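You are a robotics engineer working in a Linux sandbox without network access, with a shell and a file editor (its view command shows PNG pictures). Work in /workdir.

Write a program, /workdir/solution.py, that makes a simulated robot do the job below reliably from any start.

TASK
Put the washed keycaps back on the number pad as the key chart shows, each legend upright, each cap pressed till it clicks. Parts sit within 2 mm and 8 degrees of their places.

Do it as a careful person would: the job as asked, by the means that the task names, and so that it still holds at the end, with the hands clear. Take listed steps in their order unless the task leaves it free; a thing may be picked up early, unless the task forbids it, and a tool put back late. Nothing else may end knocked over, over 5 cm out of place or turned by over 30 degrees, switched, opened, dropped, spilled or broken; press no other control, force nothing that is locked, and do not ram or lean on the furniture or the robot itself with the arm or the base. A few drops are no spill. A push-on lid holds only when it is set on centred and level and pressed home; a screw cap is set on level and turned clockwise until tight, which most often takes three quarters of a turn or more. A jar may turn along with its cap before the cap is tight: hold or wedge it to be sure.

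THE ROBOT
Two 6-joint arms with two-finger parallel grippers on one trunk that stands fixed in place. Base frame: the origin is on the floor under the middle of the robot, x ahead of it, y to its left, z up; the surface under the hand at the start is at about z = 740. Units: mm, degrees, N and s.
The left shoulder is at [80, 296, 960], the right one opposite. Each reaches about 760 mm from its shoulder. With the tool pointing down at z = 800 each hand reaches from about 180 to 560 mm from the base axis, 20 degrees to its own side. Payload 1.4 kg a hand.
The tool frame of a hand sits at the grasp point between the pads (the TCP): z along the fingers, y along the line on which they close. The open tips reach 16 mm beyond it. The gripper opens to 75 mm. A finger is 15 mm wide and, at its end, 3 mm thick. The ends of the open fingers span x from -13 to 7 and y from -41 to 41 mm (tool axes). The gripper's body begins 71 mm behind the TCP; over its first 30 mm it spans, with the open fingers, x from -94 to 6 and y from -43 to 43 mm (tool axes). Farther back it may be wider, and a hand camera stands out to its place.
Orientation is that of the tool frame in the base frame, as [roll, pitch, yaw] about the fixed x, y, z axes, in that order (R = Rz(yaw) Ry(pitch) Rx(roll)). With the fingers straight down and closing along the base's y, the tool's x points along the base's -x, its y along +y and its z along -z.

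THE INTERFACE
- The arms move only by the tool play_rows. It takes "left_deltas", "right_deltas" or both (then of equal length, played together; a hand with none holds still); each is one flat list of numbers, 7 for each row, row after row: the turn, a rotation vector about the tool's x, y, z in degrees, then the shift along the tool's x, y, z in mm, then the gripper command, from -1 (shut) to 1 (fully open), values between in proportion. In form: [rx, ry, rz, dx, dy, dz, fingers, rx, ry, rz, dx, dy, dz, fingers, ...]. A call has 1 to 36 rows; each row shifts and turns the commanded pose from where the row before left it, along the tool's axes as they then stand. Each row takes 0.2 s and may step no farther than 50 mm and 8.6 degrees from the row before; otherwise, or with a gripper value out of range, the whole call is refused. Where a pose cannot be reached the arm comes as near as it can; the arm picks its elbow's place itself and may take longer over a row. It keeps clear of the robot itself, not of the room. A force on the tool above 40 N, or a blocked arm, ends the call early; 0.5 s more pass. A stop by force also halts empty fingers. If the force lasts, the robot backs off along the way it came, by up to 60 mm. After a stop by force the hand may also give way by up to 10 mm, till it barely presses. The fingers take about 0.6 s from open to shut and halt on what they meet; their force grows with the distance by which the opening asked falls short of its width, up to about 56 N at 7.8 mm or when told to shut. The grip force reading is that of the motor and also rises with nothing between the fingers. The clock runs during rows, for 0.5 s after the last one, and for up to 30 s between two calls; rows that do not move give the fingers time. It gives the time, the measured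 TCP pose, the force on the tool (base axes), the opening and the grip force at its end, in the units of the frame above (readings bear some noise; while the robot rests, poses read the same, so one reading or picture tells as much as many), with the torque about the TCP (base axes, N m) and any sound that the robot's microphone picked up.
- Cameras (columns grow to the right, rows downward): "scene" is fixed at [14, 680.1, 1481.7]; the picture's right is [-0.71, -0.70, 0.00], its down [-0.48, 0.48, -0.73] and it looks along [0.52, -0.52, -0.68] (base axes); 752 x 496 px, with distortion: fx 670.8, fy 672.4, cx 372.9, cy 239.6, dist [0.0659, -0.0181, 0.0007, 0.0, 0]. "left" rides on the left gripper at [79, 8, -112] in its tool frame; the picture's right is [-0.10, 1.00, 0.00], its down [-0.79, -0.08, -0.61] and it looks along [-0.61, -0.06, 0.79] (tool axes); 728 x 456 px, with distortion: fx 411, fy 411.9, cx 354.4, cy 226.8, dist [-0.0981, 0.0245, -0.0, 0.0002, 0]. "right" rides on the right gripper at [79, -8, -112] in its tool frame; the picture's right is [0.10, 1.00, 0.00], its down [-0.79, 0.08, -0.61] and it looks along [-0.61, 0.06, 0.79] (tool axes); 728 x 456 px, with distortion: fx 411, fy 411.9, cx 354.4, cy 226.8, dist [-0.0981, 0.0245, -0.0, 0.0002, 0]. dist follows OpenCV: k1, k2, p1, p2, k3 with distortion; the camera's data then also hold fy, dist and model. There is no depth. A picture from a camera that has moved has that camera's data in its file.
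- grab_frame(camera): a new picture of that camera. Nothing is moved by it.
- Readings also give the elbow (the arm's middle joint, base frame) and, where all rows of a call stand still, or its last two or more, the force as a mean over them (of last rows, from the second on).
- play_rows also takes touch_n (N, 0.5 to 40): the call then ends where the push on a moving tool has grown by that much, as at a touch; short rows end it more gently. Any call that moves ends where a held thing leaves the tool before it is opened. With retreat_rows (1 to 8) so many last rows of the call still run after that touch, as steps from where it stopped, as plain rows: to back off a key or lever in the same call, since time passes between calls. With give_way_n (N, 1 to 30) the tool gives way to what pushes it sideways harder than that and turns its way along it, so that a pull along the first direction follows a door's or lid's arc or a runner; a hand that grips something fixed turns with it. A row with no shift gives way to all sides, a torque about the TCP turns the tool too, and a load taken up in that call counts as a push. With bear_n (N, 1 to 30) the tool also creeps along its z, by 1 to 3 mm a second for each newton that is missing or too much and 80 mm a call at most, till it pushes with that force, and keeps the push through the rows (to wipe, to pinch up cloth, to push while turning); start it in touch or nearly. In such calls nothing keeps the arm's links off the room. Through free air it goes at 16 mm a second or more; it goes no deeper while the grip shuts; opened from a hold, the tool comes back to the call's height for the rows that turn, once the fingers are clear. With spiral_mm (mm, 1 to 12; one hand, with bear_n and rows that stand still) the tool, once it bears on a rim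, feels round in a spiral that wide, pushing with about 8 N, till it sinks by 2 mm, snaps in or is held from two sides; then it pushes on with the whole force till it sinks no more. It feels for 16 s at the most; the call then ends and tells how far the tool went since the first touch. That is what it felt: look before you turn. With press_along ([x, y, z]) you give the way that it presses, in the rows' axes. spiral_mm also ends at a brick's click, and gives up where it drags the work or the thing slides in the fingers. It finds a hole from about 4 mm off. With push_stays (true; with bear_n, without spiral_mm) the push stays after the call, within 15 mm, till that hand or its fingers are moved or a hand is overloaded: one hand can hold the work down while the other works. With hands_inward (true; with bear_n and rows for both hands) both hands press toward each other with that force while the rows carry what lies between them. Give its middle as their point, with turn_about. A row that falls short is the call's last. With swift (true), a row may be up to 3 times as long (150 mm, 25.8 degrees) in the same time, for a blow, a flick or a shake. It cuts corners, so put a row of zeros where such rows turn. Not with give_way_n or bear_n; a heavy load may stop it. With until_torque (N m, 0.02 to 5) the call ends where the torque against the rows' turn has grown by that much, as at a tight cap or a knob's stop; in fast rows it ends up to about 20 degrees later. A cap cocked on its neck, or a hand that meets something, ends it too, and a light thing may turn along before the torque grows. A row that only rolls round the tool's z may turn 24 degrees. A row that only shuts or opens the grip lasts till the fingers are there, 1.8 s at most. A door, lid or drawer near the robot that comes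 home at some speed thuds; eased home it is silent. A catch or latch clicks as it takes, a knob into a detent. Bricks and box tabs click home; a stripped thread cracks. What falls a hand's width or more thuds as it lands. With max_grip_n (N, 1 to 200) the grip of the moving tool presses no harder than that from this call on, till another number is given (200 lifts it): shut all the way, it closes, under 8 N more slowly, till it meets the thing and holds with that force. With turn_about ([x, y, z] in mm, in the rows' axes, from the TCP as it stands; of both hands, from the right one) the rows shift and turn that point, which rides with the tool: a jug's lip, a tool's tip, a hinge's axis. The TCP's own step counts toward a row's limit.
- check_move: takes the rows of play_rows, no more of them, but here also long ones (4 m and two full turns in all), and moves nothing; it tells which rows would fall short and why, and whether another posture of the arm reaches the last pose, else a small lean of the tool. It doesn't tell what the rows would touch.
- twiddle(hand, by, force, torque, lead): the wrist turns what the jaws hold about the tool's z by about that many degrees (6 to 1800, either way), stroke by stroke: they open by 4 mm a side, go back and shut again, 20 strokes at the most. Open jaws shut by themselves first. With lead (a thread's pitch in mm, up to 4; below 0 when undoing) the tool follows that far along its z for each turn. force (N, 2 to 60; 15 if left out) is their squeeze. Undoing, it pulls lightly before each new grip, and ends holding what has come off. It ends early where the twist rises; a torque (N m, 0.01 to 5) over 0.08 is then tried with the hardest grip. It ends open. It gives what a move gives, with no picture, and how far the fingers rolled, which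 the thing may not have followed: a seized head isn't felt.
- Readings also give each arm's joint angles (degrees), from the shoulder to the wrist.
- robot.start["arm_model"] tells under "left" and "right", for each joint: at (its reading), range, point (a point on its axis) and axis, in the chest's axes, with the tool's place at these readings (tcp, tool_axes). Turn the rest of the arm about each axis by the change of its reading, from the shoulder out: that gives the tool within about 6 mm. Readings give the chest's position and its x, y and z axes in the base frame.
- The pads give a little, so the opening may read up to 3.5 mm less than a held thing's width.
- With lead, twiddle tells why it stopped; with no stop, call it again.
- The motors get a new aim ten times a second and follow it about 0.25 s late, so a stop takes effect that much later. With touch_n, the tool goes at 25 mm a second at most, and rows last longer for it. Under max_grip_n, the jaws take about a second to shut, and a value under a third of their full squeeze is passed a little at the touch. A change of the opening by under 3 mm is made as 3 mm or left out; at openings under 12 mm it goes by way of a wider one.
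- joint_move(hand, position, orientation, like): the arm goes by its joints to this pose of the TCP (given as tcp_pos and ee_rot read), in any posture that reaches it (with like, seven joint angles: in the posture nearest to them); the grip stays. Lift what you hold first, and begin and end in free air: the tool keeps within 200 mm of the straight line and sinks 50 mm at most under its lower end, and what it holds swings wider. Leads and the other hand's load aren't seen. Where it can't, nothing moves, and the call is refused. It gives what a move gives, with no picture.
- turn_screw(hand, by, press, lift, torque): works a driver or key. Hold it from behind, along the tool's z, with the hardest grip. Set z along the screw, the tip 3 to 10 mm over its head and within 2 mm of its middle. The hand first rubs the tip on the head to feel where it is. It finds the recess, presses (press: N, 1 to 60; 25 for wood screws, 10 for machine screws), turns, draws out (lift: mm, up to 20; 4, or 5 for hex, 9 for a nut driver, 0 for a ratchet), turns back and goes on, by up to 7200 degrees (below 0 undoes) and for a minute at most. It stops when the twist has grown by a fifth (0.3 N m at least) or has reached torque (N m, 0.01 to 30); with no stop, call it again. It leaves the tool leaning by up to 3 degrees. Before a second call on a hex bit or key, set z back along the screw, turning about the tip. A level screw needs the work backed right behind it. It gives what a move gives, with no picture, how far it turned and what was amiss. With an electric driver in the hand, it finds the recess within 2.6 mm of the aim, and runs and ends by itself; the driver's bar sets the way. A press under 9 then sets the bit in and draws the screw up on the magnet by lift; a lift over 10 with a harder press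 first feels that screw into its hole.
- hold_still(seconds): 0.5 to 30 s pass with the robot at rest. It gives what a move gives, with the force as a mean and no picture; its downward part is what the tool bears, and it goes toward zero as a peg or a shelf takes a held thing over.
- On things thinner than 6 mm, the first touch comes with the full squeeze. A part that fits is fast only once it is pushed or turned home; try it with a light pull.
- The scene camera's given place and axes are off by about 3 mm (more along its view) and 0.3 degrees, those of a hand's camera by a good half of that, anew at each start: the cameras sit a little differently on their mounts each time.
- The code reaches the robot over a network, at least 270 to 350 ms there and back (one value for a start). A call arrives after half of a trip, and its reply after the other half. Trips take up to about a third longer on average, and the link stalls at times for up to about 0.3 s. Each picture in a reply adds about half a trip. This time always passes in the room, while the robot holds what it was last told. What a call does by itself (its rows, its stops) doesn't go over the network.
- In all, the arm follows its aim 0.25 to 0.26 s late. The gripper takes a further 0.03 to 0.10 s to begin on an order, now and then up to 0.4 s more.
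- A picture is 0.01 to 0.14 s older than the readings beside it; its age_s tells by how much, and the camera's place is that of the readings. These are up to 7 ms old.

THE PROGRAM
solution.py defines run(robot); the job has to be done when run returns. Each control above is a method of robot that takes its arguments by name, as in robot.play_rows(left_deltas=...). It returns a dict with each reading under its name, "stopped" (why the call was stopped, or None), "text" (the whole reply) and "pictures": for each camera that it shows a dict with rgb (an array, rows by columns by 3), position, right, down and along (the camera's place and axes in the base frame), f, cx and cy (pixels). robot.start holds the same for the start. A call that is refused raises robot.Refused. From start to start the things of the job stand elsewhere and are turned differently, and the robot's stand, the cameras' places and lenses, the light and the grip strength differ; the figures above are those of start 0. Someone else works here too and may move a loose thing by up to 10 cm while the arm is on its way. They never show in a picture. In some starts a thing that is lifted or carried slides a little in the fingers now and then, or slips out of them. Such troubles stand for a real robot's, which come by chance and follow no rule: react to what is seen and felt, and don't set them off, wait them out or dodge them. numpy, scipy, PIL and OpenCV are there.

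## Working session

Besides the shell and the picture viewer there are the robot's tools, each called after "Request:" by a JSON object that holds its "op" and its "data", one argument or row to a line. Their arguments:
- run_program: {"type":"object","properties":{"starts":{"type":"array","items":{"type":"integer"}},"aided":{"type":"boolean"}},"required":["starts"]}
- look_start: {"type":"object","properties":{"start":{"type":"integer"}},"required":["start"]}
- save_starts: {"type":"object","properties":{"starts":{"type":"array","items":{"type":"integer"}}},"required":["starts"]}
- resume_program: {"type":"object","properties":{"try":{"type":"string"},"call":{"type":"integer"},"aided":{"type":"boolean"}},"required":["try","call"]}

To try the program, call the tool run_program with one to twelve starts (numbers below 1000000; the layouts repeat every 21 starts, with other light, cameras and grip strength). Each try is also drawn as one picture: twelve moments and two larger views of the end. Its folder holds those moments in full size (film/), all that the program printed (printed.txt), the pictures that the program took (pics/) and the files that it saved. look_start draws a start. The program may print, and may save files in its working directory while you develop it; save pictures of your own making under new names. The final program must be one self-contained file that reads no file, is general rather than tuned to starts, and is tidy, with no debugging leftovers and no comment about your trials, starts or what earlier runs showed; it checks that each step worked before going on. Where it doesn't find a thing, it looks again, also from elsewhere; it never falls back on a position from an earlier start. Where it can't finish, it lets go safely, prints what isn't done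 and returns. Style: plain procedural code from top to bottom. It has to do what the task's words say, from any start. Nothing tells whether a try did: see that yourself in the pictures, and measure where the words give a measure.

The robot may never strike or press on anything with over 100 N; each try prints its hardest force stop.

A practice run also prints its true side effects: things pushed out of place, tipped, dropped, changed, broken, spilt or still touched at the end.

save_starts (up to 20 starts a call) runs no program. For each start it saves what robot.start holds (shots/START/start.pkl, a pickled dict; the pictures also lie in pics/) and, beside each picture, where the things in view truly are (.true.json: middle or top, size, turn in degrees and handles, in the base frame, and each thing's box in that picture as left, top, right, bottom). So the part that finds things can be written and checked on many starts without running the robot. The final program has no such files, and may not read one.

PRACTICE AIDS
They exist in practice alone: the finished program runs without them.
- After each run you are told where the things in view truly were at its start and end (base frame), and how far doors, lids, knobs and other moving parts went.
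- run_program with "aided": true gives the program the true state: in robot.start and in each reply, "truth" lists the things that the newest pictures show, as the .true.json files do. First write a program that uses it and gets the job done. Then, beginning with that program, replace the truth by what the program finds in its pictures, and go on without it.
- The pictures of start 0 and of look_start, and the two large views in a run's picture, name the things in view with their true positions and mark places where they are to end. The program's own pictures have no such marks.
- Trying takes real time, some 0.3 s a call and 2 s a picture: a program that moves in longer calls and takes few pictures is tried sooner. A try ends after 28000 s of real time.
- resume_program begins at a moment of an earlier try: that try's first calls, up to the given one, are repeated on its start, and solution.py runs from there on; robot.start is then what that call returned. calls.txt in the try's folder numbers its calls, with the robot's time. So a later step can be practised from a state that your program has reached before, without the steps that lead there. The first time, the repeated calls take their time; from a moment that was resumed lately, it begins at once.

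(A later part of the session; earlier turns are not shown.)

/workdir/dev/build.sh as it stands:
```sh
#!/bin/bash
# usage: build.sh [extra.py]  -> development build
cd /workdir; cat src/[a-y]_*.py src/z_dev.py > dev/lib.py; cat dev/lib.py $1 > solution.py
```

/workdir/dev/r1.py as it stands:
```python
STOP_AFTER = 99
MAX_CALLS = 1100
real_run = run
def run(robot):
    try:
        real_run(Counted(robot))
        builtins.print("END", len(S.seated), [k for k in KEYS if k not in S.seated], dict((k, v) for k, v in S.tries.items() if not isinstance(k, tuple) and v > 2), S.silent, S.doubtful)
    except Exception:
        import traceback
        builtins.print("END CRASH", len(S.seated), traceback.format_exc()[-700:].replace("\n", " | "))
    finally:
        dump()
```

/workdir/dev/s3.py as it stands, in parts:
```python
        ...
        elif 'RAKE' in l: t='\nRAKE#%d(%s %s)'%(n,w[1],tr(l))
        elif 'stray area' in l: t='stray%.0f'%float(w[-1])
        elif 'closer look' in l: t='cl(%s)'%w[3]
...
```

```bash
cd /workdir && sed -i "s/elif 'stray area' in l: t='stray%.0f'%float(w\[-1\])/elif l.startswith('  stray'): t='s'+w[3]/" dev/s3.py && python dev/s3.py runs/051_* && grep -h "  stray 3\|PINCH" runs/051_*/out.txt | cut -c1-170
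```

```text
== runs/051_start1 calls 392 search E15 
- #41:539,288,746/t0 hv(l,270,28) a G9.2/9.0 R MISHAP DROPPED lose s328 s291 s239 PINCH#63(492,106,767/t147) DOWN lose 
None #80: hv(l,270,45,r180>-28) a G6.3/2.0 DOWN lose 
None #96: hv(l,0,45,r101>-28) a a G5.3/1.3 DOWN lose [-] (*) 
* #152:449,210,746/t0 hv(l,180,28) a G8.4/9.0 R MISHAP DROPPED lose s55 lose [*] 
/ #189:438,302,746/t0 hv(l,270,28) a G9.2/8.2 R MISHAP DROPPED lose STOP PRESS1 OK 
Num #231:363,133,746/t0 hv(l,270,28) a G8.3/8.9 R MISHAP DROPPED lose s264 s218 s163 PINCH#251(531,96,769/t125) DOWN lose 
None #276: hv(l,0,41,r101>-30) a G6.4/1.3 DOWN lose [Num] 
+ #313:454,-62,746/t0 hv(l,180,28) a G8.3/8.2 R MISHAP DROPPED lose s581 s424 s375 PINCH#334(500,99,769/t101) DOWN lose 
None #352: hv(l,180,-28,r101>45) a G10.0/-46.3 DOWN lose 
+ #367:423,178,746/t0 hv(l,0,28) hv(l,0,24) a G8.9/9.0 R o o OK 
== runs/051_start10 calls 553 search E7 
- #24:427,-74,746/t0 hv(r,0,32) a G8.3/8.8 R MISHAP DROPPED lose s269 s208 s235 PINCH#48(525,31,767/t60) DOWN lose 
None #64: hv(r,90,-28,r180>45) a G10.3/0.7 DOWN lose 
None #81: hv(l,90,20,r101>None) a G4.5/13.5 DOWN lose 
None #98: hv(l,0,45,r101>-28) a G4.9/0.8 DOWN lose [-] (*) 
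* #150:483,209,746/t0 hv(l,90,28) a G9.5/10.4 R MISHAP DROPPED lose s23 lose [*] (/) 
/ #209:421,-2,746/t0 hv(l,180,28) a G8.9/8.8 R MISHAP DROPPED lose s253 s206 s195 PINCH#231(531,52,768/t125) DROPPED lose s15 lose E23 
+ #292:530,-57,746/t0 hv(r,180,20) a G4.9/3.5 R DOWN E3 [+] 
9 #349: hv(l,270,28) a G9.1/8.5 R MISHAP DROPPED lose s249 s274 s275 PINCH#369(524,22,783/t0) DOWN lose E9 [9] (8) 
8 #445:479,209,746/t0 hv(l,90,28) a G8.9/9.3 R MISHAP DROPPED lose s214 s97 s125 PINCH#464(487,86,764/t102) DOWN lose E8 
None #498: hv(l,180,-28,r101>45) a a G13.2/1.3 DOWN lose E6 [8] 
== runs/051_start16 calls 508 search E4 (-) 
- #38:362,0,746/t0 hv(l,90,28) a G9.2/9.2 R MISHAP DROPPED lose s318 s292 s280 PINCH#61(475,55,762/t180) DOWN lose 
None #81: hv(l,180,-28,r180>45) a G10.5/0.5 DOWN lose lose 
None #96: hv(l,90,20,r101>None) a G5.3/7.6 DOWN lose 
None #111: hv(l,0,45,r101>-28) a G4.6/0.4 DOWN lose [-] (*) 
* #167:422,-60,746/t0 hv(l,90,28) a G9.5/9.2 R MISHAP DROPPED lose s87 lose [*] 
/ #207: hv(l,0,28) a G9.7/10.0 R MISHAP DROPPED lose s300 s245 s223 PINCH#226(551,68,768/t105) DOWN lose E21 
None #296: hv(l,180,-24,r101>46) a G10.5/1.2 DOWN lose [/] 
Num #336:502,-71,746/t0 hv(r,0,20) lose a G6.6/6.9 R DOWN 
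Num #352:483,-59,746/t0 hv(l,180,28) a a G8.6/8.4 R MISHAP DROPPED lose s235 s200 s211 PINCH#380(535,49,769/t73) DOWN lose 
None #398: hv(r,0,45,r101>-28) a G5.4/1.2 DOWN lose [Num] 
+ #437:428,6,746/t0 hv(l,180,28) a G8.7/8.4 R MISHAP DROPPED lose s593 s579 s585 PINCH#460(514,36,766/t14) DOWN lose 
+ #479:482,-62,746/t0 hv(l,180,24) hv(l,180,32) a G8.9/8.4 R a G8.8/9.1 R o o OK 
== runs/051_start19 calls 467 search E15 (-) 
- #56:425,63,746/t0 hv(l,270,28) a G8.5/8.1 R MISHAP DROPPED lose s228 s258 s248 PINCH#78(545,8,762/t180) DOWN lose 
None #95: hv(l,180,-28,r180>45) ! 
- #101:423,61,746/t180 hv(l,270,32) lose E1 cl(None) 
None #106: hv(l,270,45,r180>-28) a G6.4/1.9 DOWN lose 
None #124: hv(l,180,-24,r101>46) a G9.7/1.5 DOWN lose 
- #142:421,61,746/t0 hv(l,180,28) a G9.5/8.3 R ! o R o OK (*) 
* #179:484,152,746/t0 hv(l,180,28) a G8.8/7.7 R MISHAP DROPPED lose s142 s15 lose [*] 
/ #227:450,213,746/t0 hv(l,0,28) a G9.8/10.5 R a G8.2/7.6 R a G9.3/9.8 R MISHAP DROPPED lose s321 s312 s263 PINCH#259(555,68,771/t32) DOWN lose 
/ #280:429,57,746/t0 hv(l,180,28) a G8.6/8.1 R o o NOT o*3 OK (Num) 
Num #323:481,181,746/t0 hv(l,90,28) a G9.0/9.1 R MISHAP DROPPED lose s308 s246 s213 PINCH#342(528,70,769/t55) DOWN lose 
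Num #360:418,63,746/t0 hv(l,180,20) a G6.9/5.7 R DOWN R [Num] 
+ #395:324,61,746/t0 hv(r,0,32) a G8.5/9.2 R MISHAP DROPPED lose s550 s413 s470 PINCH#422(515,40,767/t2) DOWN lose [+] 
== runs/051_start3 calls 463 search E8 (-) 
- #42:423,-29,746/t0 hv(l,90,28) lose E1 
- #46:429,58,746/t0 hv(l,270,28) a G9.4/9.2 R MISHAP DROPPED lose s262 s271 s215 PINCH#66(551,70,769/t47) DOWN lose 
None #84: hv(r,270,20,r101>None) a G6.2/13.5 DOWN lose 
None #100: hv(l,180,-28,r101>45) a G10.8/1.0 DOWN lose [-] 
* #148:298,193,746/t0 hv(l,270,20) a G6.8/6.0 R DOWN R 
* #162:332,180,746/t0 hv(l,180,28) a G8.7/8.5 R MISHAP DROPPED lose s24 lose [*] 
/ #201:435,132,746/t0 hv(l,270,28) a G9.4/9.2 R MISHAP DROPPED lose s244 s272 s233 PINCH#222(558,68,769/t42) DOWN lose [/] 
Num #262:429,182,746/t0 hv(l,270,28) a G8.9/8.5 R MISHAP DROPPED lose s272 s223 s194 PINCH#283(532,67,767/t129) DOWN lose 
None #300: hv(l,180,-24,r101>46) a G10.9/1.0 DOWN lose (Num) [Num] (+) 
+ #371:483,-59,746/t0 hv(l,180,28) a G9.7/9.3 R MISHAP DROPPED lose s670 s617 s516 PINCH#393(533,65,767/t34) DOWN lose 
+ #412:481,151,746/t0 hv(l,180,24) a*3 G7.9/7.7 R a G8.8/7.7 R o*3 OK 
== runs/051_start7 calls 424 search E7 (-) 
- #38:425,89,746/t0 hv(l,90,28) a G9.2/9.0 R MISHAP DROPPED lose s312 s293 s249 PINCH#56(520,170,769/t50) DOWN lose (-) [-] 
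* #112:513,258,746/t0 hv(l,0,28) a G9.7/9.9 R MISHAP STOP DROPPED lose s258 s239 s186 PINCH#134(512,150,767/t164) DOWN lose 
None #154: hv(l,0,45,r180>-28) a G5.7/2.0 DOWN lose 
None #172: hv(l,0,41,r101>-30) a G4.5/1.0 DOWN lose [*] 
/ #213:334,292,746/t0 hv(l,0,28) a G9.7/9.0 R MISHAP DROPPED lose s194 s116 s24 lose ng(None) 
+ #239:405,158,746/t0 hv(l,180,28) a G8.6/8.8 R o o OK ng(None) 
9 #260:340,-41,746/t0 hv(l,270,28) a a G9.8/9.9 R MISHAP DROPPED lose PRESS0 OK ng(None) (9) 
None #315: hv(l,-14,20,r101>None) a G6.7/1.0 DOWN lose 
None #335: hv(l,0,36,r101>-35) a a G6.7/2.0 DOWN lose 
/ #356:391,269,746/t0 hv(l,270,28) a G9.0/10.0 R MISHAP DROPPED lose s73 lose 
None #372: hv(l,270,20,r101>None) a G6.4/14.0 DOWN lose 
None #388: hv(l,0,45,r101>-28) a G4.7/1.0 DOWN lose [/] 
  stray 3 support 239 [-141.32    6.26  -25.59  -31.76    5.9    27.88] [-30.41   6.07  27.  ]
  PINCH left 70 33 tilt 18 ahead -5 height 26.1 hold 17 cost -5.2 [([492.0, 106.0, 767.0], -7.0, 147, [754.0, 779.0])]
  stray 3 support 163 [125.65  70.71 -44.68   6.97  -2.63  30.36] [ 38.35 -28.28  30.  ]
  PINCH left 50 31 tilt 5 ahead -10 height 29.1 hold 29 cost -7.2 [([531.0, 96.0, 769.0], -40.0, 125, [757.0, 781.0])]
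  stray 3 support 375 [170.68   0.9   16.77 -25.02   1.76  29.07] [-23.11  -0.7   29.  ]
  PINCH left 0 30 tilt 5 ahead 4 height 29.1 hold 49 cost -9.6 [([500.0, 99.0, 769.0], 84.0, 101, [759.0, 779.0])]
  stray 3 support 235 [ -11.78   83.71 -147.37    1.39  -17.99   27.36] [  2.75 -20.01  27.  ]
  PINCH left 280 30 tilt 30 ahead 0 height 26.3 hold 41 cost -8.6 [([525.0, 31.0, 767.0], -77.0, 60, [756.0, 779.0])]
  stray 3 support 195 [125.56 -96.81 -84.75   7.57   2.37  28.49] [ 38.05 -29.11  30.  ]
  PINCH right 30 30 tilt 30 ahead 0 height 29.1 hold 9 cost -4.7 [([531.0, 52.0, 768.0], -95.0, 125, [754.0, 782.0])]
  stray 3 support 275 [ -6.57  -7.15 -90.37   1.5  -27.51  42.01] [ 28.25 196.03   6.  ]
  PINCH left 0 30 tilt 30 ahead -5 height 36.1 hold 78 cost -10.9 [([524.0, 22.0, 783.0], -91.0, 0, [776.0, 789.0])]
  stray 3 support 125 [ -22.78 -123.85  110.51  -36.32   36.94   24.55] [ 27.9 196.5   6. ]
  PINCH left 330 28 tilt 18 ahead -10 height 19.0 hold 53 cost -10.1 [([487.0, 86.0, 764.0], -112.0, 102, [754.0, 774.0])]
  stray 3 support 280 [  -2.51 -182.66   24.86  -47.48    5.04   23.47] [-45.22   5.98  22.  ]
  PINCH left 270 30 tilt 18 ahead -5 height 17.0 hold 93 cost -11.1 [([475.0, 55.0, 762.0], -94.0, 180, [756.0, 769.0])]
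  stray 3 support 223 [-117.74  -40.27   86.1    29.1    19.15   27.3 ] [ 39.43 -27.83  30.  ]
  PINCH left 270 29 tilt 30 ahead 0 height 25.5 hold 24 cost -4.6 [([551.0, 68.0, 768.0], 77.0, 105, [754.0, 782.0])]
  stray 3 support 211 [ 62.07  46.94 -61.89  11.55  -0.33  29.46] [ 38.97 -27.23  30.  ]
  PINCH left 0 29 tilt 30 ahead -5 height 24.2 hold 81 cost -11.1 [([535.0, 49.0, 769.0], -33.0, 73, [756.0, 782.0])]
  stray 3 support 585 [  -3.35 -193.3    -3.55  -10.81  -13.14   23.14] [ -8.57 -12.65  26.  ]
  PINCH left 350 33 tilt 30 ahead 0 height 25.3 hold 10 cost -4.9 [([514.0, 36.0, 766.0], -93.0, 14, [756.0, 777.0])]
  stray 3 support 248 [-158.79  100.64   -7.71   21.59  -41.17   23.22] [ 22.68 -41.24  22.  ]
  PINCH left 290 31 tilt 30 ahead 4 height 17.9 hold 45 cost -9.0 [([545.0, 8.0, 762.0], 120.0, 180, [756.0, 768.0])]
  stray 3 support 263 [-41.57  -2.81  -5.4   31.39  19.04  29.37] [ 39.13 -27.69  30.  ]
  PINCH left 270 31 tilt 30 ahead 0 height 25.6 hold 63 cost -6.9 [([555.0, 68.0, 771.0], 86.0, 32, [761.0, 781.0])]
  stray 3 support 213 [ 26.09  53.23 -86.4    4.01  21.65  28.23] [ 39.03 -28.04  30.  ]
  PINCH left 260 31 tilt 30 ahead 0 height 25.6 hold 25 cost -6.6 [([528.0, 70.0, 769.0], 8.0, 55, [756.0, 781.0])]
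  stray 3 support 470 [ -26.23 -187.65    5.73   -7.98   -8.82   23.83] [-8.46 -8.37 27.  ]
  PINCH left 350 33 tilt 30 ahead -5 height 25.4 hold 8 cost -4.2 [([515.0, 40.0, 767.0], -97.0, 2, [760.0, 774.0])]
  stray 3 support 215 [ -64.54    2.65 -152.63   27.16   20.42   29.68] [29.02 20.37 29.  ]
  PINCH left 10 31 tilt 30 ahead 0 height 26.0 hold 58 cost -9.9 [([551.0, 70.0, 769.0], -86.0, 47, [758.0, 781.0])]
  stray 3 support 233 [ 110.26 -116.5    51.07   33.91   16.41   28.38] [ 38.57 -28.63  30.  ]
  PINCH left 270 32 tilt 30 ahead -5 height 24.2 hold 19 cost -5.7 [([558.0, 68.0, 769.0], -94.0, 42, [756.0, 781.0])]
  stray 3 support 194 [ -29.84 -136.88   43.71    8.46   17.17   27.86] [ 38.17 -28.07  30.  ]
  PINCH left 310 33 tilt 18 ahead 0 height 29.1 hold 6 cost -3.6 [([532.0, 67.0, 767.0], -38.0, 129, [754.0, 781.0])]
  stray 3 support 516 [-212.65    1.7    -0.31    8.37   14.75   26.34] [ 9.77 15.62 27.  ]
  PINCH left 350 35 tilt 18 ahead 0 height 27.6 hold 1 cost 1.1 [([533.0, 65.0, 767.0], -91.0, 34, [756.0, 777.0])]
  stray 3 support 249 [ 113.79 -112.     54.42   -3.8    20.87   29.06] [-1.74 21.23 29.  ]
  PINCH left 270 31 tilt 30 ahead 0 height 24.6 hold 21 cost -6.0 [([520.0, 170.0, 769.0], 10.0, 50, [756.0, 782.0])]
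  stray 3 support 186 [-74.69 173.99   7.27 -10.22   0.24  26.62] [ 39.74 -28.29  30.  ]
  PINCH left 320 31 tilt 5 ahead -10 height 29.1 hold 7 cost -4.2 [([512.0, 150.0, 767.0], -134.0, 164, [757.0, 776.0])]
  stray 3 support 24 [113.48 124.23  18.1   37.44 -20.15  29.46] [ 39.87 -28.17  30.  ]
```

```bash
cd /workdir && grep -h -B3 -A2 "stopped" runs/051_start1/out.txt | cut -c1-260; grep -h "stopped" runs/051_start7/out.txt | cut -c1-300; cp -r src dev/src_051; bash dev/build.sh dev/r1.py
```

```text
  pushed 14 False
   #217 t 534 l  5 rows p [552.4, 108.2, 784.8] aim-q [ 0.07  8.52  4.6   6.97 -0.53 -0.06] F [-2.3, 0.8, 23.2] w 0.3 0.1 
  pushed 20 False
   #218 t 536 l  5 rows p [556.1, 106.2, 791.9] aim-q [0. 0. 0. 0. 0. 0.] F [-4.0, 0.6, 4.6] w 0.3 0.1 ['stops so far: 1', 'stopped in row 5 (left hand): the arm was blocked (hand on something outside); the commanded pose is now the measured one']
  pushed 27 False
   #219 t 538 l  3 rows p [557.2, 106.1, 793.6] aim-q [ 0.04  0.1   0.17 -0.05 -0.   -0.02] F [-5.1, 2.3, 4.4] w 0.3 0.0 ['stops so far: 1']
   #124 t 302 l 14 rows p [463.4, 167.4, 831.9] aim-q [0. 0. 0. 0. 0. 0.] F [-0.2, -0.5, -0.8] w 0.0 42.4 ['stopped in row 8 (left hand): the held thing left the tool; the commanded pose is now the measured one']
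```

Request:
{"op": "run_program", "data": {
  "starts": [30,31,32,33,35,37,38,42,43,44,45,46],
  "aided": true
}}

```text
start 30: the program ran to its end; ended at 1275 s after 581 calls; force stops 0; side effects: none; picture: runs/052_start30/film.png
truly, at the start (base frame, mm): num lock keycap middle [625.0, 209.0, 746.0], turned 10.0 degrees; slash keycap middle [434.0, 89.0, 746.0], turned 135.0 degrees; star keycap middle [569.0, 323.0, 746.0], turned 134.0 degrees; minus keycap middle [632.0, 4.0, 746.0], turned -92.0 degrees; digit seven keycap middle [492.0, -156.0, 746.0], turned -143.0 degrees; digit eight keycap middle [435.0, 215.0, 746.0], turned -166.0 degrees; digit nine keycap middle [607.0, -158.0, 746.0], turned -97.0 degrees; plus keycap middle [338.0, -201.0, 746.0], turned -72.0 degrees; digit four keycap middle [352.0, 71.0, 746.0], turned 77.0 degrees; digit five keycap middle [628.0, -247.0, 746.0], turned -10.0 degrees; digit six keycap middle [585.0, 368.0, 746.0], turned -168.0 degrees; digit one keycap middle [349.0, -20.0, 746.0], turned 1.0 degrees; digit two keycap middle [561.0, 160.0, 746.0], turned -41.0 degrees; digit three keycap middle [494.0, 188.0, 746.0], turned 39.0 degrees; enter keycap middle [499.0, -61.0, 746.0], turned -122.0 degrees; digit zero keycap middle [581.0, -224.0, 746.0], turned -134.0 degrees
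truly, at the end (base frame, mm): num lock keycap middle [562.0, 74.0, 770.0], turned -88.0 degrees; slash keycap middle [562.0, 55.0, 770.0], turned 92.0 degrees; star keycap middle [562.0, 36.0, 770.0], turned -89.0 degrees; minus keycap middle [562.0, 17.0, 770.0], turned -87.0 degrees; digit seven keycap middle [542.0, 74.0, 770.0], turned -90.0 degrees; digit eight keycap middle [543.0, 55.0, 770.0], turned -88.0 degrees; digit nine keycap middle [543.0, 36.0, 770.0], turned -87.0 degrees; plus keycap middle [534.0, 17.0, 770.0], turned -89.0 degrees; digit four keycap middle [523.0, 74.0, 770.0], turned -88.0 degrees; digit five keycap middle [524.0, 54.0, 770.0], turned -90.0 degrees; digit six keycap middle [524.0, 35.0, 770.0], turned -87.0 degrees; digit one keycap middle [504.0, 73.0, 770.0], turned -90.0 degrees; digit two keycap middle [505.0, 54.0, 770.0], turned -87.0 degrees; digit three keycap middle [505.0, 35.0, 770.0], turned -90.0 degrees; enter keycap middle [496.0, 16.0, 770.0], turned -90.0 degrees; digit zero keycap middle [485.0, 63.0, 770.0], turned -90.0 degrees
END 17 [] {'-': 3} set() set()

start 31: the program ran to its end; ended at 1384 s after 616 calls; force stops 0; side effects: none; picture: runs/052_start31/film.png
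truly, at the start (base frame, mm): num lock keycap middle [578.0, 143.0, 746.0], turned 99.0 degrees; slash keycap middle [372.0, 14.0, 746.0], turned 79.0 degrees; star keycap middle [489.0, 326.0, 746.0], turned 57.0 degrees; minus keycap middle [427.0, -74.0, 746.0], turned -89.0 degrees; digit seven keycap middle [389.0, -46.0, 746.0], turned 3.0 degrees; digit eight keycap middle [537.0, 334.0, 746.0], turned 37.0 degrees; digit nine keycap middle [340.0, 196.0, 746.0], turned -98.0 degrees; plus keycap middle [530.0, -57.0, 746.0], turned 51.0 degrees; digit four keycap middle [653.0, 254.0, 746.0], turned 159.0 degrees; digit five keycap middle [526.0, -250.0, 746.0], turned -177.0 degrees; digit six keycap middle [449.0, 167.0, 746.0], turned -23.0 degrees; digit one keycap middle [553.0, 246.0, 746.0], turned -177.0 degrees; digit two keycap middle [319.0, 46.0, 746.0], turned 102.0 degrees; digit three keycap middle [544.0, -168.0, 746.0], turned 80.0 degrees; enter keycap middle [497.0, -124.0, 746.0], turned -56.0 degrees; digit zero keycap middle [382.0, 65.0, 746.0], turned -61.0 degrees
truly, at the end (base frame, mm): num lock keycap middle [562.0, 77.0, 770.0], turned -89.0 degrees; slash keycap middle [561.0, 58.0, 770.0], turned 89.0 degrees; star keycap middle [561.0, 38.0, 770.0], turned -92.0 degrees; minus keycap middle [561.0, 19.0, 770.0], turned -91.0 degrees; digit seven keycap middle [543.0, 77.0, 770.0], turned -90.0 degrees; digit eight keycap middle [542.0, 58.0, 770.0], turned -90.0 degrees; digit nine keycap middle [542.0, 39.0, 770.0], turned -89.0 degrees; plus keycap middle [532.0, 20.0, 770.0], turned -92.0 degrees; digit four keycap middle [524.0, 77.0, 770.0], turned -92.0 degrees; digit five keycap middle [523.0, 58.0, 770.0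], turned -90.0 degrees; digit six keycap middle [523.0, 39.0, 770.0], turned -90.0 degrees; digit one keycap middle [504.0, 77.0, 770.0], turned -93.0 degrees; digit two keycap middle [504.0, 58.0, 770.0], turned -92.0 degrees; digit three keycap middle [504.0, 39.0, 770.0], turned -91.0 degrees; enter keycap middle [494.0, 20.0, 770.0], turned -91.0 degrees; digit zero keycap middle [485.0, 68.0, 770.0], turned -90.0 degrees
END 17 [] {'4': 3} set() set()

start 32: the program ran to its end; ended at 1350 s after 581 calls; force stops 0; side effects: none; picture: runs/052_start32/film.png
truly, at the start (base frame, mm): num lock keycap middle [523.0, 175.0, 746.0], turned -88.0 degrees; slash keycap middle [396.0, -51.0, 746.0], turned -100.0 degrees; star keycap middle [455.0, 338.0, 746.0], turned 170.0 degrees; minus keycap middle [378.0, 25.0, 746.0], turned -120.0 degrees; digit seven keycap middle [477.0, -113.0, 746.0], turned 91.0 degrees; digit eight keycap middle [508.0, -71.0, 746.0], turned 97.0 degrees; digit nine keycap middle [354.0, 242.0, 746.0], turned 20.0 degrees; plus keycap middle [559.0, -221.0, 746.0], turned 100.0 degrees; digit four keycap middle [419.0, 62.0, 746.0], turned -82.0 degrees; digit five keycap middle [449.0, -210.0, 746.0], turned -143.0 degrees; digit six keycap middle [595.0, 215.0, 746.0], turned 126.0 degrees; digit one keycap middle [443.0, 155.0, 746.0], turned 137.0 degrees; digit two keycap middle [701.0, 334.0, 746.0], turned -83.0 degrees; digit three keycap middle [612.0, 130.0, 746.0], turned 26.0 degrees; enter keycap middle [583.0, 384.0, 746.0], turned -60.0 degrees; digit zero keycap middle [499.0, -166.0, 746.0], turned -141.0 degrees
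truly, at the end (base frame, mm): num lock keycap middle [563.0, 75.0, 770.0], turned -93.0 degrees; slash keycap middle [562.0, 56.0, 770.0], turned -91.0 degrees; star keycap middle [562.0, 37.0, 770.0], turned -90.0 degrees; minus keycap middle [562.0, 18.0, 770.0], turned -91.0 degrees; digit seven keycap middle [544.0, 75.0, 770.0], turned -90.0 degrees; digit eight keycap middle [543.0, 56.0, 770.0], turned -92.0 degrees; digit nine keycap middle [543.0, 37.0, 770.0], turned -92.0 degrees; plus keycap middle [533.0, 18.0, 770.0], turned -92.0 degrees; digit four keycap middle [525.0, 76.0, 770.0], turned -92.0 degrees; digit five keycap middle [524.0, 56.0, 770.0], turned -89.0 degrees; digit six keycap middle [524.0, 37.0, 770.0], turned -92.0 degrees; digit one keycap middle [506.0, 76.0, 770.0], turned -92.0 degrees; digit two keycap middle [505.0, 57.0, 770.0], turned -92.0 degrees; digit three keycap middle [505.0, 38.0, 770.0], turned -92.0 degrees; enter keycap middle [495.0, 19.0, 770.0], turned -92.0 degrees; digit zero keycap middle [486.0, 67.0, 770.0], turned -90.0 degrees
truly, parts that move: plus switch stem slides from 0 (shut) to 3 (open) mm: -0 at the start, -0 to 3.2 on the way, -0 at the end; digit two switch stem slides from 0 (shut) to 3 (open) mm: -0 at the start, -0 to -0 on the way, -0 at the end; digit zero switch stem slides from 0 (shut) to 3 (open) mm: -0 at the start, -0 to -0 on the way, -0 at the end; digit nine switch stem slides from 0 (shut) to 3 (open) mm: -0 at the start, -0 to 3.2 on the way, -0 at the end; digit eight switch stem slides from 0 (shut) to 3 (open) mm: -0 at the start, -0 to 3.2 on the way, -0 at the end; digit seven switch stem slides from 0 (shut) to 3 (open) mm: -0 at the start, -0 to 3.2 on the way, 3.2 at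 the end; digit four switch stem slides from 0 (shut) to 3 (open) mm: -0 at the start, -0 to -0 on the way, -0 at the end; digit one switch stem slides from 0 (shut) to 3 (open) mm: -0 at the start, -0 to -0 on the way, -0 at the end
END 17 [] {} set() set()

start 33: the program ran to its end; ended at 1463 s after 650 calls; force stops 0; side effects: none; picture: runs/052_start33/film.png
truly, at the start (base frame, mm): num lock keycap middle [633.0, 298.0, 746.0], turned -180.0 degrees; slash keycap middle [576.0, 231.0, 746.0], turned 129.0 degrees; star keycap middle [462.0, 389.0, 746.0], turned 137.0 degrees; minus keycap middle [501.0, -48.0, 746.0], turned 26.0 degrees; digit seven keycap middle [651.0, -200.0, 746.0], turned 46.0 degrees; digit eight keycap middle [469.0, 293.0, 746.0], turned -123.0 degrees; digit nine keycap middle [535.0, -191.0, 746.0], turned -10.0 degrees; plus keycap middle [637.0, -251.0, 746.0], turned 103.0 degrees; digit four keycap middle [521.0, 215.0, 746.0], turned -29.0 degrees; digit five keycap middle [354.0, -56.0, 746.0], turned -112.0 degrees; digit six keycap middle [339.0, 56.0, 746.0], turned -39.0 degrees; digit one keycap middle [642.0, 24.0, 746.0], turned -7.0 degrees; digit two keycap middle [374.0, 214.0, 746.0], turned 130.0 degrees; digit three keycap middle [394.0, -254.0, 746.0], turned 168.0 degrees; enter keycap middle [415.0, 175.0, 746.0], turned 13.0 degrees; digit zero keycap middle [424.0, 101.0, 746.0], turned -37.0 degrees
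truly, at the end (base frame, mm): num lock keycap middle [562.0, 76.0, 770.0], turned -89.0 degrees; slash keycap middle [562.0, 57.0, 770.0], turned 88.0 degrees; star keycap middle [562.0, 38.0, 770.0], turned -88.0 degrees; minus keycap middle [562.0, 19.0, 770.0], turned -89.0 degrees; digit seven keycap middle [543.0, 76.0, 770.0], turned -88.0 degrees; digit eight keycap middle [543.0, 57.0, 770.0], turned -90.0 degrees; digit nine keycap middle [543.0, 38.0, 770.0], turned -91.0 degrees; plus keycap middle [533.0, 19.0, 770.0], turned -88.0 degrees; digit four keycap middle [524.0, 76.0, 770.0], turned -89.0 degrees; digit five keycap middle [524.0, 57.0, 770.0], turned -90.0 degrees; digit six keycap middle [524.0, 38.0, 770.0], turned -91.0 degrees; digit one keycap middle [505.0, 76.0, 770.0], turned -90.0 degrees; digit two keycap middle [505.0, 57.0, 770.0], turned -87.0 degrees; digit three keycap middle [505.0, 38.0, 770.0], turned -91.0 degrees; enter keycap middle [495.0, 19.0, 770.0], turned -89.0 degrees; digit zero keycap middle [486.0, 67.0, 770.0], turned -90.0 degrees
END 17 [] {'Num': 4} set() set()

start 35: the program ran to its end; ended at 1824 s after 774 calls; force stops 0; side effects: none; picture: runs/052_start35/film.png
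truly, at the start (base frame, mm): num lock keycap middle [507.0, 236.0, 746.0], turned 80.0 degrees; slash keycap middle [650.0, 358.0, 746.0], turned 82.0 degrees; star keycap middle [381.0, 191.0, 746.0], turned 101.0 degrees; minus keycap middle [481.0, -131.0, 746.0], turned -155.0 degrees; digit seven keycap middle [620.0, 140.0, 746.0], turned 172.0 degrees; digit eight keycap middle [334.0, 277.0, 746.0], turned -40.0 degrees; digit nine keycap middle [457.0, 239.0, 746.0], turned -103.0 degrees; plus keycap middle [568.0, 4.0, 746.0], turned 65.0 degrees; digit four keycap middle [327.0, 121.0, 746.0], turned 64.0 degrees; digit five keycap middle [428.0, 149.0, 746.0], turned -66.0 degrees; digit six keycap middle [517.0, 444.0, 746.0], turned 75.0 degrees; digit one keycap middle [722.0, 426.0, 746.0], turned -17.0 degrees; digit two keycap middle [632.0, 90.0, 746.0], turned 139.0 degrees; digit three keycap middle [363.0, 236.0, 746.0], turned -17.0 degrees; enter keycap middle [517.0, 318.0, 746.0], turned 65.0 degrees; digit zero keycap middle [466.0, 54.0, 746.0], turned 132.0 degrees
truly, at the end (base frame, mm): num lock keycap middle [561.0, 177.0, 770.0], turned -92.0 degrees; slash keycap middle [562.0, 158.0, 770.0], turned -89.0 degrees; star keycap middle [562.0, 139.0, 770.0], turned -89.0 degrees; minus keycap middle [562.0, 120.0, 770.0], turned -89.0 degrees; digit seven keycap middle [608.0, 188.0, 746.0], turned -56.0 degrees; digit eight keycap middle [543.0, 158.0, 770.0], turned -90.0 degrees; digit nine keycap middle [543.0, 139.0, 770.0], turned -87.0 degrees; plus keycap middle [534.0, 120.0, 770.0], turned -90.0 degrees; digit four keycap middle [523.0, 177.0, 770.0], turned -91.0 degrees; digit five keycap middle [524.0, 158.0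, 770.0], turned -88.0 degrees; digit six keycap middle [524.0, 139.0, 770.0], turned -90.0 degrees; digit one keycap middle [504.0, 177.0, 770.0], turned -89.0 degrees; digit two keycap middle [505.0, 158.0, 770.0], turned -88.0 degrees; digit three keycap middle [505.0, 138.0, 770.0], turned -87.0 degrees; enter keycap middle [496.0, 119.0, 770.0], turned -89.0 degrees; digit zero keycap middle [485.0, 167.0, 770.0], turned -90.0 degrees
truly, parts that move: plus switch stem slides from 0 (shut) to 3 (open) mm: -0 at the start, -0 to -0 on the way, -0 at the end; digit zero switch stem slides from 0 (shut) to 3 (open) mm: -0 at the start, -0 to -0 on the way, -0 at the end; num lock switch stem slides from 0 (shut) to 3 (open) mm: -0 at the start, -0 to -0 on the way, -0 at the end; digit seven switch stem slides from 0 (shut) to 3 (open) mm: -0 at the start, -0 to -0 on the way, -0 at the end; digit one switch stem slides from 0 (shut) to 3 (open) mm: -0 at the start, -0 to -0 on the way, -0 at the end; digit eight switch stem slides from 0 (shut) to 3 (open) mm: -0 at the start, -0 to -0 on the way, -0 at the end
END 16 ['7'] {'7': 17} set() set()

start 37: the program ran to its end; ended at 1376 s after 596 calls; force stops 0; side effects: none; picture: runs/052_start37/film.png
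truly, at the start (base frame, mm): num lock keycap middle [502.0, -71.0, 746.0], turned 91.0 degrees; slash keycap middle [362.0, 180.0, 746.0], turned 129.0 degrees; star keycap middle [429.0, -62.0, 746.0], turned 57.0 degrees; minus keycap middle [541.0, -44.0, 746.0], turned 50.0 degrees; digit seven keycap middle [380.0, -209.0, 746.0], turned 153.0 degrees; digit eight keycap middle [344.0, 265.0, 746.0], turned 103.0 degrees; digit nine keycap middle [611.0, 172.0, 746.0], turned 19.0 degrees; plus keycap middle [428.0, 6.0, 746.0], turned 165.0 degrees; digit four keycap middle [536.0, 227.0, 746.0], turned -98.0 degrees; digit five keycap middle [547.0, 147.0, 746.0], turned -45.0 degrees; digit six keycap middle [480.0, 197.0, 746.0], turned 151.0 degrees; digit one keycap middle [381.0, 83.0, 746.0], turned 98.0 degrees; digit two keycap middle [455.0, -201.0, 746.0], turned -110.0 degrees; digit three keycap middle [357.0, -73.0, 746.0], turned -70.0 degrees; enter keycap middle [541.0, 299.0, 746.0], turned -34.0 degrees; digit zero keycap middle [548.0, -130.0, 746.0], turned -150.0 degrees
truly, at the end (base frame, mm): num lock keycap middle [562.0, 75.0, 770.0], turned -88.0 degrees; slash keycap middle [562.0, 56.0, 770.0], turned 88.0 degrees; star keycap middle [562.0, 37.0, 770.0], turned -89.0 degrees; minus keycap middle [562.0, 18.0, 770.0], turned -89.0 degrees; digit seven keycap middle [543.0, 75.0, 770.0], turned -90.0 degrees; digit eight keycap middle [543.0, 56.0, 770.0], turned -90.0 degrees; digit nine keycap middle [543.0, 37.0, 770.0], turned -88.0 degrees; plus keycap middle [534.0, 18.0, 770.0], turned -90.0 degrees; digit four keycap middle [524.0, 75.0, 770.0], turned -90.0 degrees; digit five keycap middle [524.0, 56.0, 770.0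], turned -89.0 degrees; digit six keycap middle [524.0, 37.0, 770.0], turned -90.0 degrees; digit one keycap middle [505.0, 75.0, 770.0], turned -89.0 degrees; digit two keycap middle [505.0, 56.0, 770.0], turned -89.0 degrees; digit three keycap middle [505.0, 37.0, 770.0], turned -88.0 degrees; enter keycap middle [495.0, 18.0, 770.0], turned -90.0 degrees; digit zero keycap middle [486.0, 65.0, 770.0], turned -90.0 degrees
truly, parts that move: plus switch stem slides from 0 (shut) to 3 (open) mm: -0 at the start, -0 to -0 on the way, -0 at the end; enter switch stem slides from 0 (shut) to 3 (open) mm: -0 at the start, -0 to -0 on the way, -0 at the end; digit zero switch stem slides from 0 (shut) to 3 (open) mm: -0 at the start, -0 to -0 on the way, -0 at the end; star switch stem slides from 0 (shut) to 3 (open) mm: -0 at the start, -0 to 3.2 on the way, -0 at the end; digit two switch stem slides from 0 (shut) to 3 (open) mm: -0 at the start, -0 to -0 on the way, -0 at the end
END 17 [] {} set() set()

start 38: the program ran to its end; ended at 1723 s after 759 calls; force stops 0; side effects: none; picture: runs/052_start38/film.png
truly, at the start (base frame, mm): num lock keycap middle [523.0, 144.0, 746.0], turned -7.0 degrees; slash keycap middle [276.0, 277.0, 746.0], turned 104.0 degrees; star keycap middle [580.0, 272.0, 746.0], turned 21.0 degrees; minus keycap middle [589.0, 195.0, 746.0], turned 77.0 degrees; digit seven keycap middle [511.0, -24.0, 746.0], turned 18.0 degrees; digit eight keycap middle [398.0, -8.0, 746.0], turned 153.0 degrees; digit nine keycap middle [607.0, -53.0, 746.0], turned 39.0 degrees; plus keycap middle [535.0, -249.0, 746.0], turned 89.0 degrees; digit four keycap middle [486.0, 359.0, 746.0], turned 108.0 degrees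; digit five keycap middle [380.0, 42.0, 746.0], turned 103.0 degrees; digit six keycap middle [722.0, 267.0, 746.0], turned 171.0 degrees; digit one keycap middle [378.0, 270.0, 746.0], turned 52.0 degrees; digit two keycap middle [522.0, 186.0, 746.0], turned 15.0 degrees; digit three keycap middle [333.0, 44.0, 746.0], turned 153.0 degrees; enter keycap middle [477.0, -107.0, 746.0], turned -23.0 degrees; digit zero keycap middle [558.0, -295.0, 746.0], turned -87.0 degrees
truly, at the end (base frame, mm): num lock keycap middle [563.0, 74.0, 770.0], turned -88.0 degrees; slash keycap middle [563.0, 55.0, 770.0], turned -90.0 degrees; star keycap middle [563.0, 36.0, 770.0], turned -90.0 degrees; minus keycap middle [563.0, 17.0, 770.0], turned -90.0 degrees; digit seven keycap middle [544.0, 74.0, 770.0], turned -92.0 degrees; digit eight keycap middle [544.0, 55.0, 770.0], turned -86.0 degrees; digit nine keycap middle [544.0, 36.0, 770.0], turned -91.0 degrees; plus keycap middle [534.0, 17.0, 770.0], turned -91.0 degrees; digit four keycap middle [525.0, 74.0, 770.0], turned -91.0 degrees; digit five keycap middle [525.0, 55.0, 770.0], turned -91.0 degrees; digit six keycap middle [525.0, 36.0, 770.0], turned -91.0 degrees; digit one keycap middle [506.0, 74.0, 770.0], turned -90.0 degrees; digit two keycap middle [506.0, 55.0, 770.0], turned -91.0 degrees; digit three keycap middle [506.0, 36.0, 770.0], turned -91.0 degrees; enter keycap middle [496.0, 17.0, 770.0], turned -90.0 degrees; digit zero keycap middle [487.0, 65.0, 770.0], turned -90.0 degrees
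END 17 [] {'*': 3, '/': 3, '6': 5, '5': 3} set() set()

start 42: the program ran to its end; ended at 1171 s after 541 calls; force stops 0; side effects: none; picture: runs/052_start42/film.png
truly, at the start (base frame, mm): num lock keycap middle [635.0, 254.0, 746.0], turned 15.0 degrees; slash keycap middle [377.0, 325.0, 746.0], turned 52.0 degrees; star keycap middle [479.0, 14.0, 746.0], turned -69.0 degrees; minus keycap middle [410.0, 136.0, 746.0], turned -19.0 degrees; digit seven keycap middle [592.0, -151.0, 746.0], turned 129.0 degrees; digit eight keycap middle [533.0, 415.0, 746.0], turned -42.0 degrees; digit nine keycap middle [354.0, 164.0, 746.0], turned 82.0 degrees; plus keycap middle [273.0, 6.0, 746.0], turned 119.0 degrees; digit four keycap middle [642.0, 459.0, 746.0], turned 68.0 degrees; digit five keycap middle [565.0, -191.0, 746.0], turned -156.0 degrees; digit six keycap middle [453.0, 396.0, 746.0], turned -145.0 degrees; digit one keycap middle [352.0, 258.0, 746.0], turned -70.0 degrees; digit two keycap middle [518.0, 38.0, 746.0], turned -160.0 degrees; digit three keycap middle [542.0, 310.0, 746.0], turned -102.0 degrees; enter keycap middle [513.0, 242.0, 746.0], turned -4.0 degrees; digit zero keycap middle [399.0, 227.0, 746.0], turned -49.0 degrees
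truly, at the end (base frame, mm): num lock keycap middle [562.0, 177.0, 770.0], turned -91.0 degrees; slash keycap middle [562.0, 158.0, 770.0], turned 89.0 degrees; star keycap middle [562.0, 139.0, 770.0], turned -90.0 degrees; minus keycap middle [562.0, 120.0, 770.0], turned -89.0 degrees; digit seven keycap middle [543.0, 177.0, 770.0], turned -90.0 degrees; digit eight keycap middle [543.0, 158.0, 770.0], turned -90.0 degrees; digit nine keycap middle [543.0, 139.0, 770.0], turned -88.0 degrees; plus keycap middle [533.0, 120.0, 770.0], turned -90.0 degrees; digit four keycap middle [524.0, 177.0, 770.0], turned -92.0 degrees; digit five keycap middle [524.0, 158.0, 770.0], turned -91.0 degrees; digit six keycap middle [524.0, 139.0, 770.0], turned -85.0 degrees; digit one keycap middle [505.0, 177.0, 770.0], turned -91.0 degrees; digit two keycap middle [505.0, 158.0, 770.0], turned -91.0 degrees; digit three keycap middle [505.0, 139.0, 770.0], turned -90.0 degrees; enter keycap middle [495.0, 120.0, 770.0], turned -90.0 degrees; digit zero keycap middle [486.0, 168.0, 770.0], turned -90.0 degrees
END 17 [] {} set() set()

start 43: the program ran to its end; ended at 1572 s after 690 calls; force stops 1, the hardest at 40 N; side effects: none; picture: runs/052_start43/film.png
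truly, at the start (base frame, mm): num lock keycap middle [363.0, 133.0, 746.0], turned -89.0 degrees; slash keycap middle [438.0, 302.0, 746.0], turned -154.0 degrees; star keycap middle [357.0, 375.0, 746.0], turned 168.0 degrees; minus keycap middle [539.0, 288.0, 746.0], turned 176.0 degrees; digit seven keycap middle [336.0, 74.0, 746.0], turned 74.0 degrees; digit eight keycap middle [558.0, 226.0, 746.0], turned -171.0 degrees; digit nine keycap middle [594.0, -207.0, 746.0], turned -140.0 degrees; plus keycap middle [454.0, -62.0, 746.0], turned -145.0 degrees; digit four keycap middle [600.0, 226.0, 746.0], turned 144.0 degrees; digit five keycap middle [639.0, -176.0, 746.0], turned 5.0 degrees; digit six keycap middle [501.0, 267.0, 746.0], turned -131.0 degrees; digit one keycap middle [505.0, 223.0, 746.0], turned 155.0 degrees; digit two keycap middle [549.0, -28.0, 746.0], turned -17.0 degrees; digit three keycap middle [441.0, 10.0, 746.0], turned -59.0 degrees; enter keycap middle [514.0, 376.0, 746.0], turned -97.0 degrees; digit zero keycap middle [523.0, -145.0, 746.0], turned 168.0 degrees
truly, at the end (base frame, mm): num lock keycap middle [561.0, 127.0, 770.0], turned -88.0 degrees; slash keycap middle [561.0, 108.0, 770.0], turned -93.0 degrees; star keycap middle [561.0, 89.0, 770.0], turned -90.0 degrees; minus keycap middle [562.0, 70.0, 770.0], turned -89.0 degrees; digit seven keycap middle [542.0, 127.0, 770.0], turned -89.0 degrees; digit eight keycap middle [542.0, 108.0, 770.0], turned -91.0 degrees; digit nine keycap middle [542.0, 89.0, 770.0], turned -91.0 degrees; plus keycap middle [533.0, 70.0, 770.0], turned -90.0 degrees; digit four keycap middle [523.0, 127.0, 770.0], turned -93.0 degrees; digit five keycap middle [523.0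, 108.0, 770.0], turned -90.0 degrees; digit six keycap middle [523.0, 89.0, 770.0], turned -90.0 degrees; digit one keycap middle [504.0, 127.0, 770.0], turned -89.0 degrees; digit two keycap middle [504.0, 108.0, 770.0], turned -89.0 degrees; digit three keycap middle [504.0, 88.0, 770.0], turned -89.0 degrees; enter keycap middle [495.0, 69.0, 770.0], turned -90.0 degrees; digit zero keycap middle [485.0, 117.0, 770.0], turned -89.0 degrees
END 17 [] {'/': 3, 'mislaid': 4, None: 4} set() set()

start 44: the program ran to its end; ended at 1394 s after 637 calls; force stops 0; side effects: none; picture: runs/052_start44/film.png
truly, at the start (base frame, mm): num lock keycap middle [536.0, 195.0, 746.0], turned 56.0 degrees; slash keycap middle [620.0, 380.0, 746.0], turned 98.0 degrees; star keycap middle [546.0, 400.0, 746.0], turned 71.0 degrees; minus keycap middle [541.0, -220.0, 746.0], turned -169.0 degrees; digit seven keycap middle [550.0, -75.0, 746.0], turned 68.0 degrees; digit eight keycap middle [511.0, 266.0, 746.0], turned 28.0 degrees; digit nine keycap middle [414.0, 71.0, 746.0], turned -154.0 degrees; plus keycap middle [658.0, -239.0, 746.0], turned 25.0 degrees; digit four keycap middle [379.0, 207.0, 746.0], turned 120.0 degrees; digit five keycap middle [462.0, -39.0, 746.0], turned 165.0 degrees; digit six keycap middle [596.0, -28.0, 746.0], turned -22.0 degrees; digit one keycap middle [361.0, 334.0, 746.0], turned -112.0 degrees; digit two keycap middle [550.0, 269.0, 746.0], turned 82.0 degrees; digit three keycap middle [500.0, -75.0, 746.0], turned -83.0 degrees; enter keycap middle [449.0, 152.0, 746.0], turned 53.0 degrees; digit zero keycap middle [481.0, -262.0, 746.0], turned -144.0 degrees
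truly, at the end (base frame, mm): num lock keycap middle [563.0, 75.0, 770.0], turned -90.0 degrees; slash keycap middle [563.0, 56.0, 770.0], turned -89.0 degrees; star keycap middle [563.0, 37.0, 770.0], turned -91.0 degrees; minus keycap middle [563.0, 18.0, 770.0], turned -87.0 degrees; digit seven keycap middle [544.0, 75.0, 770.0], turned -89.0 degrees; digit eight keycap middle [544.0, 56.0, 770.0], turned -92.0 degrees; digit nine keycap middle [544.0, 37.0, 770.0], turned -91.0 degrees; plus keycap middle [534.0, 18.0, 770.0], turned -90.0 degrees; digit four keycap middle [525.0, 75.0, 770.0], turned -91.0 degrees; digit five keycap middle [525.0, 56.0, 770.0], turned -90.0 degrees; digit six keycap middle [524.0, 37.0, 770.0], turned -90.0 degrees; digit one keycap middle [506.0, 75.0, 770.0], turned -91.0 degrees; digit two keycap middle [506.0, 56.0, 770.0], turned -91.0 degrees; digit three keycap middle [505.0, 37.0, 770.0], turned -88.0 degrees; enter keycap middle [496.0, 18.0, 770.0], turned -90.0 degrees; digit zero keycap middle [486.0, 65.0, 770.0], turned -90.0 degrees
truly, parts that move: enter switch stem slides from 0 (shut) to 3 (open) mm: -0 at the start, -0 to -0 on the way, -0 at the end; digit four switch stem slides from 0 (shut) to 3 (open) mm: -0 at the start, -0 to -0 on the way, -0 at the end; digit zero switch stem slides from 0 (shut) to 3 (open) mm: -0 at the start, -0 to -0 on the way, -0 at the end; minus switch stem slides from 0 (shut) to 3 (open) mm: -0 at the start, -0 to 3.2 on the way, -0 at the end; plus switch stem slides from 0 (shut) to 3 (open) mm: -0 at the start, -0 to -0 on the way, -0 at the end; star switch stem slides from 0 (shut) to 3 (open) mm: -0 at the start, -0 to 3.2 on the way, -0 at the end; digit nine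 switch stem slides from 0 (shut) to 3 (open) mm: -0 at the start, -0 to 3.2 on the way, -0 at the end; decimal point switch stem slides from 0 (shut) to 3 (open) mm: -0 at the start, -0 to -0 on the way, -0 at the end
END 17 [] {} set() set()

start 45: the program ran to its end; ended at 1268 s after 566 calls; force stops 0; side effects: none; picture: runs/052_start45/film.png
truly, at the start (base frame, mm): num lock keycap middle [429.0, 182.0, 746.0], turned -167.0 degrees; slash keycap middle [435.0, 132.0, 746.0], turned -103.0 degrees; star keycap middle [298.0, 193.0, 746.0], turned 87.0 degrees; minus keycap middle [413.0, -57.0, 746.0], turned 49.0 degrees; digit seven keycap middle [579.0, -160.0, 746.0], turned -26.0 degrees; digit eight keycap middle [391.0, 293.0, 746.0], turned -167.0 degrees; digit nine keycap middle [388.0, 112.0, 746.0], turned -131.0 degrees; plus keycap middle [612.0, -52.0, 746.0], turned -164.0 degrees; digit four keycap middle [581.0, 267.0, 746.0], turned 112.0 degrees; digit five keycap middle [323.0, -33.0, 746.0], turned -84.0 degrees; digit six keycap middle [713.0, 331.0, 746.0], turned -90.0 degrees; digit one keycap middle [544.0, 307.0, 746.0], turned -90.0 degrees; digit two keycap middle [565.0, -72.0, 746.0], turned -18.0 degrees; digit three keycap middle [561.0, 195.0, 746.0], turned 53.0 degrees; enter keycap middle [477.0, 269.0, 746.0], turned -22.0 degrees; digit zero keycap middle [355.0, -139.0, 746.0], turned 115.0 degrees
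truly, at the end (base frame, mm): num lock keycap middle [562.0, 75.0, 770.0], turned -91.0 degrees; slash keycap middle [562.0, 56.0, 770.0], turned -92.0 degrees; star keycap middle [561.0, 37.0, 770.0], turned -89.0 degrees; minus keycap middle [561.0, 18.0, 770.0], turned -90.0 degrees; digit seven keycap middle [543.0, 75.0, 770.0], turned -90.0 degrees; digit eight keycap middle [542.0, 56.0, 770.0], turned -91.0 degrees; digit nine keycap middle [542.0, 37.0, 770.0], turned -92.0 degrees; plus keycap middle [533.0, 18.0, 770.0], turned -91.0 degrees; digit four keycap middle [524.0, 75.0, 770.0], turned -93.0 degrees; digit five keycap middle [523.0, 56.0, 770.0], turned -90.0 degrees; digit six keycap middle [523.0, 37.0, 770.0], turned -91.0 degrees; digit one keycap middle [505.0, 75.0, 770.0], turned -88.0 degrees; digit two keycap middle [504.0, 56.0, 770.0], turned -91.0 degrees; digit three keycap middle [504.0, 37.0, 770.0], turned -92.0 degrees; enter keycap middle [495.0, 18.0, 770.0], turned -90.0 degrees; digit zero keycap middle [485.0, 66.0, 770.0], turned 90.0 degrees
END 17 [] {} set() set()

start 46: the program ran to its end; ended at 1893 s after 790 calls; force stops 0; side effects: none; picture: runs/052_start46/film.png
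truly, at the start (base frame, mm): num lock keycap middle [687.0, 328.0, 746.0], turned 31.0 degrees; slash keycap middle [331.0, 266.0, 746.0], turned 158.0 degrees; star keycap middle [535.0, 205.0, 746.0], turned 114.0 degrees; minus keycap middle [372.0, -184.0, 746.0], turned -46.0 degrees; digit seven keycap middle [465.0, 153.0, 746.0], turned 126.0 degrees; digit eight keycap middle [421.0, 127.0, 746.0], turned 97.0 degrees; digit nine keycap middle [474.0, -54.0, 746.0], turned 41.0 degrees; plus keycap middle [318.0, -90.0, 746.0], turned 114.0 degrees; digit four keycap middle [310.0, 80.0, 746.0], turned 149.0 degrees; digit five keycap middle [475.0, -123.0, 746.0], turned 11.0 degrees; digit six keycap middle [515.0, 156.0, 746.0], turned 76.0 degrees; digit one keycap middle [346.0, 381.0, 746.0], turned -160.0 degrees; digit two keycap middle [478.0, -198.0, 746.0], turned 163.0 degrees; digit three keycap middle [523.0, -83.0, 746.0], turned -64.0 degrees; enter keycap middle [668.0, 255.0, 746.0], turned -56.0 degrees; digit zero keycap middle [575.0, -126.0, 746.0], turned 132.0 degrees
truly, at the end (base frame, mm): num lock keycap middle [563.0, 76.0, 770.0], turned -94.0 degrees; slash keycap middle [562.0, 57.0, 770.0], turned 86.0 degrees; star keycap middle [562.0, 38.0, 770.0], turned -88.0 degrees; minus keycap middle [562.0, 19.0, 770.0], turned -91.0 degrees; digit seven keycap middle [544.0, 77.0, 770.0], turned -92.0 degrees; digit eight keycap middle [543.0, 58.0, 770.0], turned -92.0 degrees; digit nine keycap middle [543.0, 39.0, 770.0], turned -88.0 degrees; plus keycap middle [533.0, 20.0, 770.0], turned -91.0 degrees; digit four keycap middle [524.0, 77.0, 770.0], turned -87.0 degrees; digit five keycap middle [524.0, 58.0, 770.0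], turned -93.0 degrees; digit six keycap middle [524.0, 39.0, 770.0], turned -90.0 degrees; digit one keycap middle [505.0, 77.0, 770.0], turned -91.0 degrees; digit two keycap middle [505.0, 58.0, 770.0], turned -91.0 degrees; digit three keycap middle [505.0, 39.0, 770.0], turned -90.0 degrees; enter keycap middle [495.0, 20.0, 770.0], turned -90.0 degrees; digit zero keycap middle [486.0, 68.0, 770.0], turned -92.0 degrees
truly, parts that move: plus switch stem slides from 0 (shut) to 3 (open) mm: -0 at the start, -0 to -0 on the way, -0 at the end; enter switch stem slides from 0 (shut) to 3 (open) mm: -0 at the start, -0 to -0 on the way, -0 at the end; decimal point switch stem slides from 0 (shut) to 3 (open) mm: -0 at the start, -0 to -0 on the way, -0 at the end; minus switch stem slides from 0 (shut) to 3 (open) mm: -0 at the start, -0 to -0 on the way, -0 at the end; digit one switch stem slides from 0 (shut) to 3 (open) mm: -0 at the start, -0 to -0 on the way, -0 at the end; digit two switch stem slides from 0 (shut) to 3 (open) mm: -0 at the start, -0 to -0 on the way, -0 at the end; digit zero switch stem slides from 0 (shut) to 3 (open) mm: -0 at the start, -0 to -0 on the way, -0 at the end
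END 17 [] {'Enter': 3} set() set()
```

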